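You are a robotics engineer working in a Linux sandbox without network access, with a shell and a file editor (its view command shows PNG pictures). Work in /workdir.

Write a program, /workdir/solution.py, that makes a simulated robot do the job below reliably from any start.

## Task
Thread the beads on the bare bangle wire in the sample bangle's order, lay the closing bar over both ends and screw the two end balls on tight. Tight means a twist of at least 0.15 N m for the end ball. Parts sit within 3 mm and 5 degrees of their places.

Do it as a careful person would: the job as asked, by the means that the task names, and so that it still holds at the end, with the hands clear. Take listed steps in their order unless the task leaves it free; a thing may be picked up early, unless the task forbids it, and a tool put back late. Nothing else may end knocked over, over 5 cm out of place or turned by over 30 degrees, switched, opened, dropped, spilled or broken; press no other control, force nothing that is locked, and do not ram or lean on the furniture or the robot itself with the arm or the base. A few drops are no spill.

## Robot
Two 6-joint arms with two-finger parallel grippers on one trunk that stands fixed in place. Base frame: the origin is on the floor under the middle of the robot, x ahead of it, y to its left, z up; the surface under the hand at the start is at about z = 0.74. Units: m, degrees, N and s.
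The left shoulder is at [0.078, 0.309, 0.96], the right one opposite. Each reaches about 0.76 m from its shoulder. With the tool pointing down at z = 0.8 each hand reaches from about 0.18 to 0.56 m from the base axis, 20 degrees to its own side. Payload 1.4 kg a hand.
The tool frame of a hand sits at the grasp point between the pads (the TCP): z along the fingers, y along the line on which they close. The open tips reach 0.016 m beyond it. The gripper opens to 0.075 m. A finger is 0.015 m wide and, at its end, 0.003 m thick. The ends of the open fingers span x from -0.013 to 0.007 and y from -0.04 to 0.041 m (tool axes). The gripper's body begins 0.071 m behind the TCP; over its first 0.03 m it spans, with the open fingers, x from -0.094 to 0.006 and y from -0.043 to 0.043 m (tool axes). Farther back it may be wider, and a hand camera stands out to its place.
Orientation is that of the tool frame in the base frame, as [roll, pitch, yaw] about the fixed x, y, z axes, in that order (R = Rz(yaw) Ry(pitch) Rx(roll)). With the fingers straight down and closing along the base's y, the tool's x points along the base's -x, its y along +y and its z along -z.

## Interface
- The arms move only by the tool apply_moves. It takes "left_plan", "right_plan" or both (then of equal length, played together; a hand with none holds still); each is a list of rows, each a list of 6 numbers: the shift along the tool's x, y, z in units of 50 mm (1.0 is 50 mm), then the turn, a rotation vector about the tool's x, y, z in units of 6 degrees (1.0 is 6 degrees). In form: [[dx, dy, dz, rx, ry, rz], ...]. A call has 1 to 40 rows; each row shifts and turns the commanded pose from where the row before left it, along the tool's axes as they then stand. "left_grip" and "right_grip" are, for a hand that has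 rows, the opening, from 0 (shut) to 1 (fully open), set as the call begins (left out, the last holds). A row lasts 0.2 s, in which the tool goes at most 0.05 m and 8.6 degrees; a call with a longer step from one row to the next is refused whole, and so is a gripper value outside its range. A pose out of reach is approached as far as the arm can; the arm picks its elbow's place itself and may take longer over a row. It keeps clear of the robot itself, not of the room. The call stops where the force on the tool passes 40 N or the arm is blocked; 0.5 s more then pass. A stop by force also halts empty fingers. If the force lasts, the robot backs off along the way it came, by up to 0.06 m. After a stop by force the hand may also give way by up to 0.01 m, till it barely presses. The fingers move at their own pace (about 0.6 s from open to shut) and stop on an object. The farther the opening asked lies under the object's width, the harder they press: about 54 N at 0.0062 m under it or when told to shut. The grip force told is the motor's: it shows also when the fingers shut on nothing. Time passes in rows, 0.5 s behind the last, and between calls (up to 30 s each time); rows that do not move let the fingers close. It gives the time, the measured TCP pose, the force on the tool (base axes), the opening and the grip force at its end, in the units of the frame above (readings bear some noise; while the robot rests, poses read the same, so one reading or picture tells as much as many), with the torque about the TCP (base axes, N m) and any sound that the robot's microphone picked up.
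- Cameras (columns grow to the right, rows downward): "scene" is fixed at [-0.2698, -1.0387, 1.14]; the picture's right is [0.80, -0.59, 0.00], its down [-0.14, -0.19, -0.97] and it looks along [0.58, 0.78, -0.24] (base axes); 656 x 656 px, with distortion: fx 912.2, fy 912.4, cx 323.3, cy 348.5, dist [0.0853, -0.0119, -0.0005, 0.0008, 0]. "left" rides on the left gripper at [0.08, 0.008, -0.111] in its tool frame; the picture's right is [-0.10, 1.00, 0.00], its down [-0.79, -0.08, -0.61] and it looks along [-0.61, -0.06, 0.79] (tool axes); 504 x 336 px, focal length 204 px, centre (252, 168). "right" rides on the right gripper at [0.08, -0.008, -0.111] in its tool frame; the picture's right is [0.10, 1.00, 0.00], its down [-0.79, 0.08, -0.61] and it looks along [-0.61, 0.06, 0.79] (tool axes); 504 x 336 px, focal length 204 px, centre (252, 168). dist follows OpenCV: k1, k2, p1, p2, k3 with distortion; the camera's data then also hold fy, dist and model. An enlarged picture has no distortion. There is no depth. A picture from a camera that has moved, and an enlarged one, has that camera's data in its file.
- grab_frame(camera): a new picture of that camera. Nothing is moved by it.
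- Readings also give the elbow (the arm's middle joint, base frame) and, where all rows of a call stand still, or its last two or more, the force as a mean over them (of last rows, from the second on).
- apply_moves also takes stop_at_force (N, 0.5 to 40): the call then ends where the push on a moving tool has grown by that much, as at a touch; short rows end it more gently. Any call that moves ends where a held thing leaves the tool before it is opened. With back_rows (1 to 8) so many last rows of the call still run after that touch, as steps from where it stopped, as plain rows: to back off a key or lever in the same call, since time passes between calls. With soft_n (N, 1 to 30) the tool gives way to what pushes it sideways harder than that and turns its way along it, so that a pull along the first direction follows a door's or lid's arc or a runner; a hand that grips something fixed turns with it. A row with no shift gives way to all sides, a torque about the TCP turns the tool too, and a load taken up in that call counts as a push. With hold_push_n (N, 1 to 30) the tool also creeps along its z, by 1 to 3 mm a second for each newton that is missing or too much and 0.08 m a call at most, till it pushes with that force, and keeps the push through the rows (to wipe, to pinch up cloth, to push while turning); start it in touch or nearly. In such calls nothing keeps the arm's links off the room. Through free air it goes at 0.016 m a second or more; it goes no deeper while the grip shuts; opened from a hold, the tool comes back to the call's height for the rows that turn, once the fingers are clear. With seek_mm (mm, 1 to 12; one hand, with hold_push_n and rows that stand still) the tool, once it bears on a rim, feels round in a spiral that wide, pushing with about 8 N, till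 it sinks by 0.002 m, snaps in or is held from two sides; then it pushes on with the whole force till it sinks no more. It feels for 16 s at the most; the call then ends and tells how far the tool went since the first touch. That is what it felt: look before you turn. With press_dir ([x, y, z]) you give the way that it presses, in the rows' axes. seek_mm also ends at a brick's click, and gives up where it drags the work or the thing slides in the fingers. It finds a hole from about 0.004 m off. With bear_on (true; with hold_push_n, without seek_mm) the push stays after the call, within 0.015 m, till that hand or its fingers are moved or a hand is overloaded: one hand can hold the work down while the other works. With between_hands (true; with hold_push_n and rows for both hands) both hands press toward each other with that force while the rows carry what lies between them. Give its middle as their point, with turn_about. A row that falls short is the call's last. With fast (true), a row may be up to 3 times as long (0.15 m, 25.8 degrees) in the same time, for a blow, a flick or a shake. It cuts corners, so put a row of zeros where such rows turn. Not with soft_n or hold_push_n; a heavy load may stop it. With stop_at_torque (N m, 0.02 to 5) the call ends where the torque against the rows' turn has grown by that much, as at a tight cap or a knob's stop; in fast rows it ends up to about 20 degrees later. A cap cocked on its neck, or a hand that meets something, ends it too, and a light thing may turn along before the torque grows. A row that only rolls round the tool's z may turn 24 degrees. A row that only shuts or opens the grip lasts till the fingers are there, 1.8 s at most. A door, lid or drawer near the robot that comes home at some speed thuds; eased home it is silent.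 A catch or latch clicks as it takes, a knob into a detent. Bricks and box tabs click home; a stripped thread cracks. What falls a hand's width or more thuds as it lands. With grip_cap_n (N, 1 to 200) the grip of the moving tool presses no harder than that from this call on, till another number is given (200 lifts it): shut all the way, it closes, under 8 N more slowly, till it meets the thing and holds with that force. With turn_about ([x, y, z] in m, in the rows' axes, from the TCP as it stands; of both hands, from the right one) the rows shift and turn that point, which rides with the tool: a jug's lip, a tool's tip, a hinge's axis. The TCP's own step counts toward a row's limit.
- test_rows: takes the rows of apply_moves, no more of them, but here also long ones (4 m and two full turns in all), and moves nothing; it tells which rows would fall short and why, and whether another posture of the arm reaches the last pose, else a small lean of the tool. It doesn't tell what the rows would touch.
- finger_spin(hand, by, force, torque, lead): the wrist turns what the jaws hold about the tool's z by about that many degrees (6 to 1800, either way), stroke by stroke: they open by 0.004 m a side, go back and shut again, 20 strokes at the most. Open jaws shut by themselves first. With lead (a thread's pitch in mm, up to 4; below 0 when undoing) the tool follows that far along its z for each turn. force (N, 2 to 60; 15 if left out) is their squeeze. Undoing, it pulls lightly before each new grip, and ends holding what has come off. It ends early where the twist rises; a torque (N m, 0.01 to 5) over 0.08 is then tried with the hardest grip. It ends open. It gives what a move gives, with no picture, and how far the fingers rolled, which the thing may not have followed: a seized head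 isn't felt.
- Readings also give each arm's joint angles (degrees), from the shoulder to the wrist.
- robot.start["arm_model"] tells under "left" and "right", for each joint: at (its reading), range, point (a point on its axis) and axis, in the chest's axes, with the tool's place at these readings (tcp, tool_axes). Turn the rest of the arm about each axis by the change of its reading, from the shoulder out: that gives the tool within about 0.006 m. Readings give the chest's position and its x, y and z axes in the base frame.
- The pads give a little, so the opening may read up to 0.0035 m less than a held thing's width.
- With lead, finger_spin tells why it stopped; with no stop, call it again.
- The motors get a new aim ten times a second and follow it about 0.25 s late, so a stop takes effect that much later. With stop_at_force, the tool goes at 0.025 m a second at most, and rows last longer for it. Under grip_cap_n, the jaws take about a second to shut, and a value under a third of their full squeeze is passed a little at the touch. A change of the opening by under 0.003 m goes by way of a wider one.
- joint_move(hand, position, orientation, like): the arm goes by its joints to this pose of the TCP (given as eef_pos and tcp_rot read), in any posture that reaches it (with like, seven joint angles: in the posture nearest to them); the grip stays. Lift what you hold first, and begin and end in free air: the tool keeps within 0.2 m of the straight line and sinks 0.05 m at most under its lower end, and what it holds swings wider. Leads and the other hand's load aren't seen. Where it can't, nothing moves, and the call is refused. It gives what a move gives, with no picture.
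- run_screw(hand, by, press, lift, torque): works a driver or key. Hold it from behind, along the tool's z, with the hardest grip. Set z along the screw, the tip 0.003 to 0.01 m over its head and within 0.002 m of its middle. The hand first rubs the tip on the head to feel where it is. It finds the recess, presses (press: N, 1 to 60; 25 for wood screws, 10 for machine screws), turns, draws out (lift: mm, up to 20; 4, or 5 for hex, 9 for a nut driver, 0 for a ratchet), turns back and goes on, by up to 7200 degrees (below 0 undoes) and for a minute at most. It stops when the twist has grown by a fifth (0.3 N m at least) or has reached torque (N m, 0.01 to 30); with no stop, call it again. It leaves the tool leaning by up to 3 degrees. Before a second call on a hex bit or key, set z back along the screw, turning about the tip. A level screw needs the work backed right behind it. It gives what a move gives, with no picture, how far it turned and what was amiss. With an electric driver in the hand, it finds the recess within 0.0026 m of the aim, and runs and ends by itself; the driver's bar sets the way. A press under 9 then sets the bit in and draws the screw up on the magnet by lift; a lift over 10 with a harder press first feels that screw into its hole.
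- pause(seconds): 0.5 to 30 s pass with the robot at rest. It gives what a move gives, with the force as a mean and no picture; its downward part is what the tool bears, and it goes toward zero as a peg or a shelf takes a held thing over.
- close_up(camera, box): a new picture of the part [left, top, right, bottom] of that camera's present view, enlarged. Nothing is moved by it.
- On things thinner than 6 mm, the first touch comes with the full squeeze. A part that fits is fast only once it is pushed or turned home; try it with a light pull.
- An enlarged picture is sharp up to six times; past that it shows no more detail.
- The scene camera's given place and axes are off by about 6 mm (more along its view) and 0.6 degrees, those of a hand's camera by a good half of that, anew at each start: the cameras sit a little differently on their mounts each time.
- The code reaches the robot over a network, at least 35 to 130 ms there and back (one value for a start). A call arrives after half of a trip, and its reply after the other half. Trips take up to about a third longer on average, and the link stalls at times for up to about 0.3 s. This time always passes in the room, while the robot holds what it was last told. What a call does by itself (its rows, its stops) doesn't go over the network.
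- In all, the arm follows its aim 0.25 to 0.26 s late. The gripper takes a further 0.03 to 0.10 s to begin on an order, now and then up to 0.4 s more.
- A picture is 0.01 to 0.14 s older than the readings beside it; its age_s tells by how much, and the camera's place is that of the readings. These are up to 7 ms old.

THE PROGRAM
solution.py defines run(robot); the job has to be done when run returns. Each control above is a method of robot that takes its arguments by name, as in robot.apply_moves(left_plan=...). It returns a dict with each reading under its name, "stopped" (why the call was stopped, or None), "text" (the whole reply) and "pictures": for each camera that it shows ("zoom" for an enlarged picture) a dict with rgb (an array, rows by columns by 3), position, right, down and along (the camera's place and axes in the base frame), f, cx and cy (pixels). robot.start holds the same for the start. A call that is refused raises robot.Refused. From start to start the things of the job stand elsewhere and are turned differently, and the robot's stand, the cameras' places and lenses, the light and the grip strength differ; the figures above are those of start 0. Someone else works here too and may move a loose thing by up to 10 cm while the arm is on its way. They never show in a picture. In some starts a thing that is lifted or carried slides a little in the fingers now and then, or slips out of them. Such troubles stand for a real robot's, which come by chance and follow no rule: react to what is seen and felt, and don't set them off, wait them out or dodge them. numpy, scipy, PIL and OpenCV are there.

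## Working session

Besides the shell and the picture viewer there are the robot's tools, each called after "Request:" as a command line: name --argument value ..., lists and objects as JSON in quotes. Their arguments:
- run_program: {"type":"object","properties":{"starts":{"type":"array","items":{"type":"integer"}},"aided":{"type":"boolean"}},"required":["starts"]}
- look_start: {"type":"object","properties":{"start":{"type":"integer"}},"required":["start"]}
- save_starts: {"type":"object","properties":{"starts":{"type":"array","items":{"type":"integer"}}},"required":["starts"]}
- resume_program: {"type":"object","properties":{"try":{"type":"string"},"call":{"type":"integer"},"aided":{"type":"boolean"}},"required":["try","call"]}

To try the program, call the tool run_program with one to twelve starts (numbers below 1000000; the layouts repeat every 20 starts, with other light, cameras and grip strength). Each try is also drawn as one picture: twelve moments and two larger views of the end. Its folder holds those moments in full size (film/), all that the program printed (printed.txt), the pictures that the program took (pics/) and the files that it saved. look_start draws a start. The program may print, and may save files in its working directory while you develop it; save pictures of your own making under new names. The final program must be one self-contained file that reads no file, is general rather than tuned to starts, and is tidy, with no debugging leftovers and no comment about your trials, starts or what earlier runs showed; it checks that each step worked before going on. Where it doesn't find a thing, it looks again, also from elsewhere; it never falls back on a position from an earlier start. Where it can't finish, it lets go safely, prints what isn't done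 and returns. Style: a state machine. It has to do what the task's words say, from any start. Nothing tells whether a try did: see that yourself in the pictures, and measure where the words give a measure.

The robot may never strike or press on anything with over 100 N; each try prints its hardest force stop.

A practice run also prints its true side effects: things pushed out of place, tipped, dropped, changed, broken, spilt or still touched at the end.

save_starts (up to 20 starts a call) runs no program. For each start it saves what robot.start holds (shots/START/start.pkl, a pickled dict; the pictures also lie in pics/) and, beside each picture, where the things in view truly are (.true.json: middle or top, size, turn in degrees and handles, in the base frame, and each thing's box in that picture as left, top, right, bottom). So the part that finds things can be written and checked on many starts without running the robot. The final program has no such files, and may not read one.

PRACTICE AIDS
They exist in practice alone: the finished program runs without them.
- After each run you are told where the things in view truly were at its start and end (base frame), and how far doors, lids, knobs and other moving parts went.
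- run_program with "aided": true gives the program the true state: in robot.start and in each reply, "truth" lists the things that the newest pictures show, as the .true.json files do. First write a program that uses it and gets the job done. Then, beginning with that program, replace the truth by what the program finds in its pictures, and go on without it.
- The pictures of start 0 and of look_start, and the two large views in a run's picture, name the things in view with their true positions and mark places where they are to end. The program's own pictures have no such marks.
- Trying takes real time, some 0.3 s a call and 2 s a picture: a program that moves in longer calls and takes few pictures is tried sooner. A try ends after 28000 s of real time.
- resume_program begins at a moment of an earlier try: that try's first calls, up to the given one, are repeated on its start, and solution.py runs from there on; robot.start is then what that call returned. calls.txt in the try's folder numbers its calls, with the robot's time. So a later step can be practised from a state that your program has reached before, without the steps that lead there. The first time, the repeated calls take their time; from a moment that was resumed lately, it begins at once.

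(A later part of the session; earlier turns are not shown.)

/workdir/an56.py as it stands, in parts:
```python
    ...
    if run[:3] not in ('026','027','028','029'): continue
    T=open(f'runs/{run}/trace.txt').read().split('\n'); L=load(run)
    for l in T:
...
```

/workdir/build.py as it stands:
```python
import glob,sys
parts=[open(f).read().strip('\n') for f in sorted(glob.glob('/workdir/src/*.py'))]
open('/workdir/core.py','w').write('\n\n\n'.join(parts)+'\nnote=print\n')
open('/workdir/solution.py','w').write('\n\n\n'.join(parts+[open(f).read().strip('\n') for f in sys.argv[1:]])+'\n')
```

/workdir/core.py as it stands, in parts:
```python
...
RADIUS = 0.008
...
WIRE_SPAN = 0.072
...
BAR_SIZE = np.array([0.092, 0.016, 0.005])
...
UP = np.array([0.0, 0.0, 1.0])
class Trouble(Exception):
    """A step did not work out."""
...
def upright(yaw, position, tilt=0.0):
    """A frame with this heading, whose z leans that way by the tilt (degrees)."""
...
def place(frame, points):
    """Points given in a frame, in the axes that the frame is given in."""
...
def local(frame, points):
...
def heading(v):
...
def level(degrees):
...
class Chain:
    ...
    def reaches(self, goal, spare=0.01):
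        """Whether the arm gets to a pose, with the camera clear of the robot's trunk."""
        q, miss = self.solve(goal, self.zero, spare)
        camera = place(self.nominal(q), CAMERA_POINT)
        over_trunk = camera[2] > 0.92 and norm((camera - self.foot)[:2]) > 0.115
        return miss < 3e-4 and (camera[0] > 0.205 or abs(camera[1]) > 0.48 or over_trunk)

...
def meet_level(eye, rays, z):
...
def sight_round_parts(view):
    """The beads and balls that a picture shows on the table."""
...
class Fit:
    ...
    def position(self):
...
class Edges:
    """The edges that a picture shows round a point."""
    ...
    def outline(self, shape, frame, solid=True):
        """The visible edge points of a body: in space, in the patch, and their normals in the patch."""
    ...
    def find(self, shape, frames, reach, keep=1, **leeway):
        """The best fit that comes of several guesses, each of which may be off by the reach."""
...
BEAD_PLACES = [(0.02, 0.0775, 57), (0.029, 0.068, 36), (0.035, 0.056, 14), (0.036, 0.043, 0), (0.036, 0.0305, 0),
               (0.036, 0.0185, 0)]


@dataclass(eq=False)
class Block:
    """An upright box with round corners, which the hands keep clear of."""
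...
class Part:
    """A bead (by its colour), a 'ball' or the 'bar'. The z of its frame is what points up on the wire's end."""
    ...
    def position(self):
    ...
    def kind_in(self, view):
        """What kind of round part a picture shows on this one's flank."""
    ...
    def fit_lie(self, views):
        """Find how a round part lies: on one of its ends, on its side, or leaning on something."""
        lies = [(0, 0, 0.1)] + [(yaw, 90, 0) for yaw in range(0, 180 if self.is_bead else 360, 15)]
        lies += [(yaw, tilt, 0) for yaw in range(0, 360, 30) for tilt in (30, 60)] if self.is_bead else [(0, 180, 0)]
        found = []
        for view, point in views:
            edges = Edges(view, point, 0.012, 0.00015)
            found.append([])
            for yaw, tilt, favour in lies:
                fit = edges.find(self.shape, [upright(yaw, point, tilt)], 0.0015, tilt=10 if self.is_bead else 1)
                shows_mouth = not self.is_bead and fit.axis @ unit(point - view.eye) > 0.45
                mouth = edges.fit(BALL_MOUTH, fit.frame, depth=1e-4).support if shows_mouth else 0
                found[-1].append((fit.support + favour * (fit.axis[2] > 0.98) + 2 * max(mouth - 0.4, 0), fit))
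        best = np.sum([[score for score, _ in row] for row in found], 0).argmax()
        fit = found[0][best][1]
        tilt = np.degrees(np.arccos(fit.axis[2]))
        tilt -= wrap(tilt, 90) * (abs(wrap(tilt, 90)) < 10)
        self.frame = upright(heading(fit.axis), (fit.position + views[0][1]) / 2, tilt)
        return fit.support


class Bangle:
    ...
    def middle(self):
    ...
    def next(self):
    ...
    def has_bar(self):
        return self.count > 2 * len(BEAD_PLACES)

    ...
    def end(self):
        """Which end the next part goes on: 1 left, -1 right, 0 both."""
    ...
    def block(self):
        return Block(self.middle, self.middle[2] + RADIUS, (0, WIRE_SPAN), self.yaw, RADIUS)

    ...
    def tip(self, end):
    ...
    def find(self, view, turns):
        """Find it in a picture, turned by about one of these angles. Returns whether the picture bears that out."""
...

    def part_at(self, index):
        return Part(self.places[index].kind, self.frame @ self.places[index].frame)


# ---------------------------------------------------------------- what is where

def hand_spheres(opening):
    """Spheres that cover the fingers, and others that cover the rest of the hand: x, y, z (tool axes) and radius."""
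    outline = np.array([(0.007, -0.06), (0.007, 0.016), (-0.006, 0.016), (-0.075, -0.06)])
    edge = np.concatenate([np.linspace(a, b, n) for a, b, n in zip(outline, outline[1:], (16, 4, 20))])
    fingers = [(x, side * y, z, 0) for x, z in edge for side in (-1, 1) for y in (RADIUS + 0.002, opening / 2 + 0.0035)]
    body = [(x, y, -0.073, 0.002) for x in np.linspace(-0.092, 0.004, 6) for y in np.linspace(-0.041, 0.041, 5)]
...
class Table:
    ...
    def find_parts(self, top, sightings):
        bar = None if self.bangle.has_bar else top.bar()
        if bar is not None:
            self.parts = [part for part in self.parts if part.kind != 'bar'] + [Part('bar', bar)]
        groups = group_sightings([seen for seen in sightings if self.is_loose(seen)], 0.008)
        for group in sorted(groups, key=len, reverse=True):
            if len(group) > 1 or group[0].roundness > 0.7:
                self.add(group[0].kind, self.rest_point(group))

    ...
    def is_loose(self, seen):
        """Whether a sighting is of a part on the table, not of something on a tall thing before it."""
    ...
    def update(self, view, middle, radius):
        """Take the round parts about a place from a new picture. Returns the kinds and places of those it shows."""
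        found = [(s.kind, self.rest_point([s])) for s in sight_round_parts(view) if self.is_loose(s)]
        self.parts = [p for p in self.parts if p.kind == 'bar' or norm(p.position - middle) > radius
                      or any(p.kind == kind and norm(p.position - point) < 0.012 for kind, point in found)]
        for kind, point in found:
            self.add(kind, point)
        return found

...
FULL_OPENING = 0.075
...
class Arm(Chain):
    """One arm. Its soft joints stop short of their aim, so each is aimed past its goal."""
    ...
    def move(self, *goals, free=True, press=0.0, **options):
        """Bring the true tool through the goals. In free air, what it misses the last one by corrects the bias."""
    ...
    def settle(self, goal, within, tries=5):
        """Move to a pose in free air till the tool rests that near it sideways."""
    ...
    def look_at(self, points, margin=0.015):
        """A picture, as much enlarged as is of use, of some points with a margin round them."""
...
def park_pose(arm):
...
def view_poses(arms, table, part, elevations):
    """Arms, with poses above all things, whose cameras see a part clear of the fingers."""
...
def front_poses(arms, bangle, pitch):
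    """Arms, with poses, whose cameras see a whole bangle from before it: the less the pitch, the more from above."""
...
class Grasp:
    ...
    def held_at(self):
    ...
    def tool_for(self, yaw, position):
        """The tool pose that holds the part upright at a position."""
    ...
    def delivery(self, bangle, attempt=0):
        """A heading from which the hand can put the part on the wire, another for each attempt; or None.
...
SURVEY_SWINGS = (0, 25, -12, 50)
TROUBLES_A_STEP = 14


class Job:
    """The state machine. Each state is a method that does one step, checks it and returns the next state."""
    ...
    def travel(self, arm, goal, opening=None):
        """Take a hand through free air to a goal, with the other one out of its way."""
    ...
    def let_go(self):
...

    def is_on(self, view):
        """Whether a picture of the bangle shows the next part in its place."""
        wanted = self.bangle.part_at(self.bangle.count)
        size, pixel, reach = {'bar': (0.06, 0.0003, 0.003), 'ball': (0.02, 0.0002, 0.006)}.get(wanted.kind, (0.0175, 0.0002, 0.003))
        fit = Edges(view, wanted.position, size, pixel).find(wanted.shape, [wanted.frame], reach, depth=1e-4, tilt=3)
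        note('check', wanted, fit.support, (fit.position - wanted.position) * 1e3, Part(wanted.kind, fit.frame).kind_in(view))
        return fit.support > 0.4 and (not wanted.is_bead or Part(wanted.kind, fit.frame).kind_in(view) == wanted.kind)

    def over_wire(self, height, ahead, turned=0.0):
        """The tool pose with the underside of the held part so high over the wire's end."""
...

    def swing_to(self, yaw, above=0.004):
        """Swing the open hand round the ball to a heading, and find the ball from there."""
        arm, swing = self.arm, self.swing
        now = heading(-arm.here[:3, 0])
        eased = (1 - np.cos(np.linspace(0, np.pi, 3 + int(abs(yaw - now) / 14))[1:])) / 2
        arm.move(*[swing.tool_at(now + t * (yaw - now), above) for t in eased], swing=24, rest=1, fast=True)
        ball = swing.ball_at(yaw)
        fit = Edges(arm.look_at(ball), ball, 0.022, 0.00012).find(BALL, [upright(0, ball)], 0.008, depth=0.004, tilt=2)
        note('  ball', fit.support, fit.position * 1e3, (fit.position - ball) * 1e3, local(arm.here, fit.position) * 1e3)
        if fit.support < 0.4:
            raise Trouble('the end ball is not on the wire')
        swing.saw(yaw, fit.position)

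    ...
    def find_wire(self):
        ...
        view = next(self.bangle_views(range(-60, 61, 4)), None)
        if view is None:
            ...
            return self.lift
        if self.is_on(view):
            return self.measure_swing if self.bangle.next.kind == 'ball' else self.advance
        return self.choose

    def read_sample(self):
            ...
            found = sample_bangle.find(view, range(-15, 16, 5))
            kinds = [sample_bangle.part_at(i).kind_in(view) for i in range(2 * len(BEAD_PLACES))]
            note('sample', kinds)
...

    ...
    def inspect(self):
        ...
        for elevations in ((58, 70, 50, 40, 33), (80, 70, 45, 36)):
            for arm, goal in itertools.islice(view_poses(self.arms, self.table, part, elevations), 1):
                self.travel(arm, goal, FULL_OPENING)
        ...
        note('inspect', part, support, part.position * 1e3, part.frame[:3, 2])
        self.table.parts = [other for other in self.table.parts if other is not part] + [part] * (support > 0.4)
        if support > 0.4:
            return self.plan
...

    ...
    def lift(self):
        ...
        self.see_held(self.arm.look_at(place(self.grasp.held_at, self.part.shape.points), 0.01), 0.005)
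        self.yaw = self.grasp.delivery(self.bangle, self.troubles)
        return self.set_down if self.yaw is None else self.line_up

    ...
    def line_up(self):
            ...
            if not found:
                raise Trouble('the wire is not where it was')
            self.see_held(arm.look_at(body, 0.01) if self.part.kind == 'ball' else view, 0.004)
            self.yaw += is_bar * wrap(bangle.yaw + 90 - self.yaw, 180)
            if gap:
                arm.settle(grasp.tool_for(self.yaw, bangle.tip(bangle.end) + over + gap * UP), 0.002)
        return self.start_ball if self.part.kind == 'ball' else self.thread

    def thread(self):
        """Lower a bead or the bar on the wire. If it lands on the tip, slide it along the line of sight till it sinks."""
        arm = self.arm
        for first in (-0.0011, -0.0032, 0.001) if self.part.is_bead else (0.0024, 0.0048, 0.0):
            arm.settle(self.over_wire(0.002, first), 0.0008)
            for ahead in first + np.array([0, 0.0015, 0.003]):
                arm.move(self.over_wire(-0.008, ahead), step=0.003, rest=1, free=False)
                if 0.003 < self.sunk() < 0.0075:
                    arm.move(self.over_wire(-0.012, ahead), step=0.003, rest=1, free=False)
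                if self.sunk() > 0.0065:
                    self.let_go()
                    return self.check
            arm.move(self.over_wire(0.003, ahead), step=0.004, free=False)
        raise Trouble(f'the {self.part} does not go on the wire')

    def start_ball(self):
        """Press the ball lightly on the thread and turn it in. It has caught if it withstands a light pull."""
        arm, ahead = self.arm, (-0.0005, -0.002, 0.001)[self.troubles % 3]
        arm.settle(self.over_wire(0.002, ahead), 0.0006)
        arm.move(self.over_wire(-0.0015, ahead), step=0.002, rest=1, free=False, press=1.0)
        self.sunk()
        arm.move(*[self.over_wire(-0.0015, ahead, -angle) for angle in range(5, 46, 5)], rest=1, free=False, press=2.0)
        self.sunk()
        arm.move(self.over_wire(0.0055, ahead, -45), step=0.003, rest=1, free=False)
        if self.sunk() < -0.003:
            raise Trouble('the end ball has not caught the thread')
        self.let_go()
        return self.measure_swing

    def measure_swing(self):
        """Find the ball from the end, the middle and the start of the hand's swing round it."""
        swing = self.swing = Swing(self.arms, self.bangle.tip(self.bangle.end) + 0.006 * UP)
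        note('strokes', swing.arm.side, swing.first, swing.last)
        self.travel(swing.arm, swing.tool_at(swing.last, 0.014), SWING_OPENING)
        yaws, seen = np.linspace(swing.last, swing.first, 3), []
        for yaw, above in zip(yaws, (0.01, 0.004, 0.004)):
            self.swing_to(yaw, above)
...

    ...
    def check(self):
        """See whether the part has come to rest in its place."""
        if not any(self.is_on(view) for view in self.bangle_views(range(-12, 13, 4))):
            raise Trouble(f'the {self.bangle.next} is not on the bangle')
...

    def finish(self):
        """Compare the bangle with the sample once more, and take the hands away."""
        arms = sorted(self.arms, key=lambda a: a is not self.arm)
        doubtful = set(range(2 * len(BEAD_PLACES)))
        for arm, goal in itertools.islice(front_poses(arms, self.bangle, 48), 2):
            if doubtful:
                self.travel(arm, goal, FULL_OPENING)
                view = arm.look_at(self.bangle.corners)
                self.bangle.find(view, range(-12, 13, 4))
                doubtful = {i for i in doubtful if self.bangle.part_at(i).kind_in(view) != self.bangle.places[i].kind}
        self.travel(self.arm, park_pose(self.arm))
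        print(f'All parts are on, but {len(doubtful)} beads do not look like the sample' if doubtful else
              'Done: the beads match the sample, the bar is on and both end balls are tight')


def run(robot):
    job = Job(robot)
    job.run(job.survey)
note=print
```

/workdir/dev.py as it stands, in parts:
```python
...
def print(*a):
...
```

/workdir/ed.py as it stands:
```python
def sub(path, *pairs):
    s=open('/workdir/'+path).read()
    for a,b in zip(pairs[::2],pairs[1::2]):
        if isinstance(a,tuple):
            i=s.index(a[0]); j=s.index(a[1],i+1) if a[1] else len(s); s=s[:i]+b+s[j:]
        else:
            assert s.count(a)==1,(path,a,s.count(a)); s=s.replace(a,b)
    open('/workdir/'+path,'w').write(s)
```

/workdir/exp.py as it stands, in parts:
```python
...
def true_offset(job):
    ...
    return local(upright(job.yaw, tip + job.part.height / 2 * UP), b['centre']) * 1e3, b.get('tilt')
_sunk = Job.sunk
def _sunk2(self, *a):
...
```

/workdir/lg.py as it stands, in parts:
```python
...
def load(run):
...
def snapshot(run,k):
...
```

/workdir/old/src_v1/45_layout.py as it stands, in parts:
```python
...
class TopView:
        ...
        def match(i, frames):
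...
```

```bash
cd /workdir && python3 - <<'E'
from ed import sub
sub('src/10_kin.py',
'''        """Whether the arm gets to a pose, with the camera clear of the robot's trunk."""''',
'''        """Whether the arm gets to a pose without folding up, and with the camera clear of the robot's trunk."""''',
'''        return miss < 3e-4 and (camera''','''        return miss < 3e-4 and q[1] > np.radians(-28) and (camera''')
sub('src/45_layout.py',
'''               (0.036, 0.0185, 0)]
''','''               (0.036, 0.0185, 0)]
BEAD_COUNT = BAR_INDEX = 2 * len(BEAD_PLACES)
''')
sub('src/47_parts.py',
'''        self.frame = upright(heading(fit.axis), (fit.position + views[0][1]) / 2, tilt)
''','''        view, point = views[0]
        self.frame = upright(heading(fit.axis), (fit.position + point) / 2, tilt)
        lowest = point[2] - self.height / 2 + self.depth - 0.002
        self.frame[:3, 3] = meet_level(view.eye, self.position - view.eye, max(self.position[2], lowest))
''',
'return self.count > 2 * len(BEAD_PLACES)','return self.count > BAR_INDEX',
'return Block(self.middle, self.middle[2] + RADIUS, (0, WIRE_SPAN), self.yaw, RADIUS)',
'return Block(self.middle, self.middle[2] + 0.011, BAR_SIZE[1::-1], self.yaw)',
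'''    def part_at(self, index):
        return Part(self.places[index].kind, self.frame @ self.places[index].frame)
''','''    def part_at(self, index):
        return Part(self.places[index].kind, self.frame @ self.places[index].frame)

    def wears(self, index, view):
        """Whether a picture of the bangle shows one of its parts in its place."""
        part = self.part_at(index)
        size, pixel, reach = {'bar': (0.06, 0.0003, 0.003), 'ball': (0.02, 0.0002, 0.006)}.get(part.kind, (0.0175, 0.0002, 0.003))
        fit = Edges(view, part.position, size, pixel).find(part.shape, [part.frame], reach, depth=1e-4, tilt=3)
        note('check', part, fit.support, (fit.position - part.position) * 1e3, Part(part.kind, fit.frame).kind_in(view))
        return fit.support > 0.4 and (not part.is_bead or Part(part.kind, fit.frame).kind_in(view) == part.kind)
''')
sub('src/48_table.py',
'for s in sight_round_parts(view) if self.is_loose(s)]','''for s in sight_round_parts(view)
                 if self.is_loose(s) and (s.kind != 'white' or s.roundness > 0.53)]''',
'if len(group) > 1 or group[0].roundness > 0.7:','if sum(seen.roundness - 0.38 for seen in group) > 0.3:')
sub('src/80_job.py',
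('    def is_on(self, view):','    def swing_to('),
'''    def over_wire(self, offset, turned=0.0):
        """The tool pose that holds the part's underside so far ahead of, beside and above the wire's end."""
        seat = upright(self.yaw, self.bangle.tip(self.bangle.end) + self.part.height / 2 * UP)
        return self.grasp.tool_for(self.yaw + turned, place(seat, offset))

    def off_wire(self):
        """How far the held part's underside is ahead of, beside and above the wire's end."""
        return local(self.over_wire(np.zeros(3)) @ self.grasp.frame, self.grasp.held_at[:3, 3])

''',
'        if self.is_on(view):\n','        if self.bangle.wears(self.bangle.count, view):\n',
'range(2 * len(BEAD_PLACES))]','range(BEAD_COUNT)]',
'for arm, goal in itertools.islice(view_poses(self.arms, self.table, part, elevations), 1):',
'''poses = list(itertools.islice(view_poses(self.arms, self.table, part, elevations), 1 + self.troubles % 3))
            for arm, goal in poses[-1:]:''',
'''+ [part] * (support > 0.4)
        if support > 0.4:''','''+ [part] * (support > 0.33)
        if support > 0.33:''',
'''        self.yaw = self.grasp.delivery(self.bangle, self.troubles)
        return self.set_down if self.yaw is None else self.line_up''',
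'''        self.yaw = self.grasp.delivery(self.bangle, self.troubles)
        return self.set_down if self.yaw is None or self.part.kind != self.bangle.next.kind else self.line_up''',
'''                raise Trouble('the wire is not where it was')
''','''                raise Trouble('the wire is not where it was')
            if bangle.count == BAR_INDEX + 1 and gap and not bangle.wears(BAR_INDEX, view):
                bangle.count = BAR_INDEX
                raise Trouble('the closing bar has come off')
''',
('    def thread(self):','    def measure_swing'),
'''    def thread(self):
        """Lower a bead or the bar on the wire. If it lands on the tip, slide it on till it sinks, or try next to there."""
        arm = self.arm
        usual = [-0.0011, 0] if self.part.is_bead else [0.0024, 0.0011 * level(self.yaw - self.bangle.yaw)[1]]
        for ahead, aside in usual + THREADING_TRIES:
            arm.settle(self.over_wire([ahead, aside, 0.002]), 0.0008)
            aim = np.array([ahead, aside, -0.008])
            for _ in range(3):
                arm.move(self.over_wire(aim), step=0.003, rest=1, free=False)
                note('  sunk', self.off_wire())
                if -0.0075 < self.off_wire()[2] < -0.003:
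                    arm.move(self.over_wire(aim - 0.004 * UP), step=0.003, rest=1, free=False)
                    note('  sunk', self.off_wire())
                if self.off_wire()[2] < -0.0065:
                    self.let_go()
                    return self.check
                aim += [0.0015, aside - self.off_wire()[1], 0]
            arm.move(self.over_wire([*self.off_wire()[:2], 0.003]), step=0.004, free=False)
        raise Trouble(f'the {self.part} does not go on the wire')

    def start_ball(self):
        """Press the ball lightly on the thread and turn it in. It has caught if it withstands a light pull."""
        arm, ahead = self.arm, (-0.0005, -0.002, 0.001)[self.troubles % 3]
        arm.settle(self.over_wire([ahead, 0, 0.002]), 0.0006)
        arm.move(self.over_wire([ahead, 0, -0.0015]), step=0.002, rest=1, free=False, press=1.0)
        note('  sunk', self.off_wire())
        arm.move(*[self.over_wire([ahead, 0, -0.0015], -angle) for angle in range(5, 46, 5)], rest=1, free=False, press=2.0)
        note('  sunk', self.off_wire())
        arm.move(self.over_wire([ahead, 0, 0.0055], -45), step=0.003, rest=1, free=False)
        note('  sunk', self.off_wire())
        if self.off_wire()[2] > 0.003:
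            raise Trouble('the end ball has not caught the thread')
        self.let_go()
        return self.measure_swing

''',
'if not any(self.is_on(view) for view','if not any(self.bangle.wears(self.bangle.count, view) for view',
'TROUBLES_A_STEP = 14\n','THREADING_TRIES = np.array([(0, 0), (-0.0021, 0), (0.0021, 0), (0, -0.0018), (0, 0.0018)])\nTROUBLES_A_STEP = 14\n',
('    def finish(self):','def run(robot)'),
'''    def finish(self):
        """Look over the whole bangle once more, and take the hands away."""
        arms, bangle = sorted(self.arms, key=lambda a: a is not self.arm), self.bangle
        doubtful = range(bangle.count)
        for arm, goal in itertools.islice(front_poses(arms, bangle, 48), 3):
            if doubtful:
                self.travel(arm, goal, FULL_OPENING)
                view = arm.look_at(bangle.corners)
                bangle.find(view, range(-12, 13, 4))
                doubtful = [index for index in doubtful if not bangle.wears(index, view)]
        self.travel(self.arm, park_pose(self.arm))
        if doubtful:
            print('Not seen in place at the end:', ', '.join(str(bangle.places[index]) for index in doubtful))
        else:
            print('Done: the beads match the sample, the bar is on and both end balls are tight')


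''')
s=open('exp.py').read()
i=s.index('_sunk = Job.sunk')
s=s[:i]+'''_note = note
def note(*a):
    _note(*a)
    if a and isinstance(a[0], str) and a[0] == '  sunk':
        f = sys._getframe(1)
        while not isinstance(f.f_locals.get('self'), Job): f = f.f_back
        try:
            t = true_offset(f.f_locals['self'])
            if t: _note('  true', *t)
        except Exception as e: _note('  true?', repr(e))
_settle = Arm.settle
def _settle2(self, *a, **k):
    _settle(self, *a, **k)
    f = sys._getframe(1)
    if f.f_code.co_name in ('thread', 'start_ball'):
        note('  above'); note('  sunk', f.f_locals['self'].off_wire())
Arm.settle = _settle2
'''
open('exp.py','w').write(s)
E
python3 build.py dev.py exp.py && cat > an58.py <<'E'
from lg import *
import core,re,os
core.note=lambda *a:None
for run in sorted(os.listdir('runs')):
    if run[:3] not in ('028','029'): continue
    for l in open(f'runs/{run}/trace.txt').read().split('\n'):
        m=re.match(r'\[(\d+)\] >> (finish) call \d+ snap (\d+).* (\d+)$',l)
        if m:
            L=load(run); b=snapshot(run,int(m[3])).bangle; v=L[int(m[1])+1]
            sup=[]; core.note=lambda *a: sup.append(round(a[2],2)) if a[0]=='check' else None
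            b.find(v,range(-12,13,4)); print(run,[i for i in range(15) if not b.wears(i,v)],sup)
E
python3 an58.py
```

```text
028_start201 [1] [0.58, 0.37, 0.52, 0.58, 0.51, 0.56, 0.58, 0.53, 0.57, 0.57, 0.41, 0.43, 0.9, 0.95, 0.8]
028_start202 [0, 1] [0.39, 0.25, 0.55, 0.57, 0.57, 0.58, 0.57, 0.59, 0.58, 0.54, 0.43, 0.41, 0.82, 0.9, 0.94]
028_start203 [0, 1, 2, 11] [0.3, 0.31, 0.37, 0.55, 0.59, 0.51, 0.51, 0.6, 0.51, 0.55, 0.4, 0.33, 0.88, 0.92, 0.77]
028_start206 [1, 10, 11] [0.42, 0.31, 0.51, 0.57, 0.57, 0.61, 0.5, 0.56, 0.51, 0.52, 0.38, 0.37, 0.82, 0.96, 0.92]
028_start207 [0, 1, 10, 11] [0.39, 0.33, 0.54, 0.59, 0.6, 0.53, 0.57, 0.54, 0.52, 0.52, 0.34, 0.36, 0.84, 0.92, 0.95]
028_start211 [10] [0.54, 0.45, 0.56, 0.58, 0.5, 0.57, 0.59, 0.51, 0.58, 0.57, 0.39, 0.44, 0.89, 0.97, 0.96]
028_start214 [0, 1] [0.33, 0.36, 0.52, 0.59, 0.52, 0.49, 0.57, 0.6, 0.53, 0.57, 0.42, 0.42, 0.91, 0.89, 0.73]
029_start200 [1, 10, 11] [0.49, 0.36, 0.52, 0.58, 0.5, 0.57, 0.53, 0.62, 0.56, 0.56, 0.4, 0.39, 0.87, 0.92, 0.84]
029_start204 [0, 1, 10] [0.25, 0.38, 0.44, 0.54, 0.49, 0.52, 0.55, 0.54, 0.57, 0.55, 0.33, 0.41, 0.79, 0.9, 0.76]
029_start208 [0, 1, 11] [0.35, 0.26, 0.53, 0.51, 0.56, 0.54, 0.58, 0.63, 0.58, 0.59, 0.43, 0.32, 0.93, 0.92, 0.85]
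029_start209 [1] [0.41, 0.35, 0.54, 0.56, 0.55, 0.61, 0.49, 0.53, 0.52, 0.53, 0.41, 0.43, 0.84, 0.96, 0.91]
029_start215 [0, 1] [0.37, 0.31, 0.65, 0.46, 0.55, 0.6, 0.54, 0.57, 0.61, 0.59, 0.46, 0.45, 0.88, 0.91, 0.87]
029_start216 [0, 1, 10] [0.31, 0.33, 0.51, 0.59, 0.57, 0.53, 0.61, 0.57, 0.57, 0.6, 0.4, 0.43, 0.85, 0.95, 0.8]
029_start217 [10, 11] [0.42, 0.46, 0.57, 0.46, 0.52, 0.52, 0.58, 0.52, 0.55, 0.46, 0.39, 0.36, 0.94, 0.96, 0.82]
029_start219 [1, 10, 11] [0.41, 0.28, 0.58, 0.48, 0.53, 0.48, 0.54, 0.57, 0.54, 0.52, 0.37, 0.3, 0.9, 0.95, 0.8]
029_start302 [1, 10, 11] [0.45, 0.32, 0.49, 0.59, 0.57, 0.51, 0.55, 0.58, 0.56, 0.58, 0.39, 0.38, 0.91, 0.83, 0.91]
029_start305 [0, 1, 3, 10] [0.38, 0.26, 0.54, 0.31, 0.53, 0.55, 0.51, 0.58, 0.55, 0.55, 0.35, 0.43, 0.9, 0.88, 0.96]
029_start307 [1, 12] [0.44, 0.34, 0.57, 0.55, 0.56, 0.51, 0.54, 0.53, 0.53, 0.49, 0.52, 0.72, 0.28, 0.83, 0.9]
```

```bash
cd /workdir && python3 - <<'E'
from ed import sub
sub('src/47_parts.py',
'''        """Whether a picture of the bangle shows one of its parts in its place."""''',
'''        """Whether a picture shows one of its parts in its place. A bead under other parts shows less of its outline."""''',
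'''        return fit.support > 0.4 and (not part.is_bead''','''        least = 0.2 if part.is_bead and index < self.count else 0.4
        return fit.support > least and (not part.is_bead''')
E
python3 build.py dev.py exp.py && python3 -c "import solution" && rm -f trace.txt
```

```text
(no output)
```

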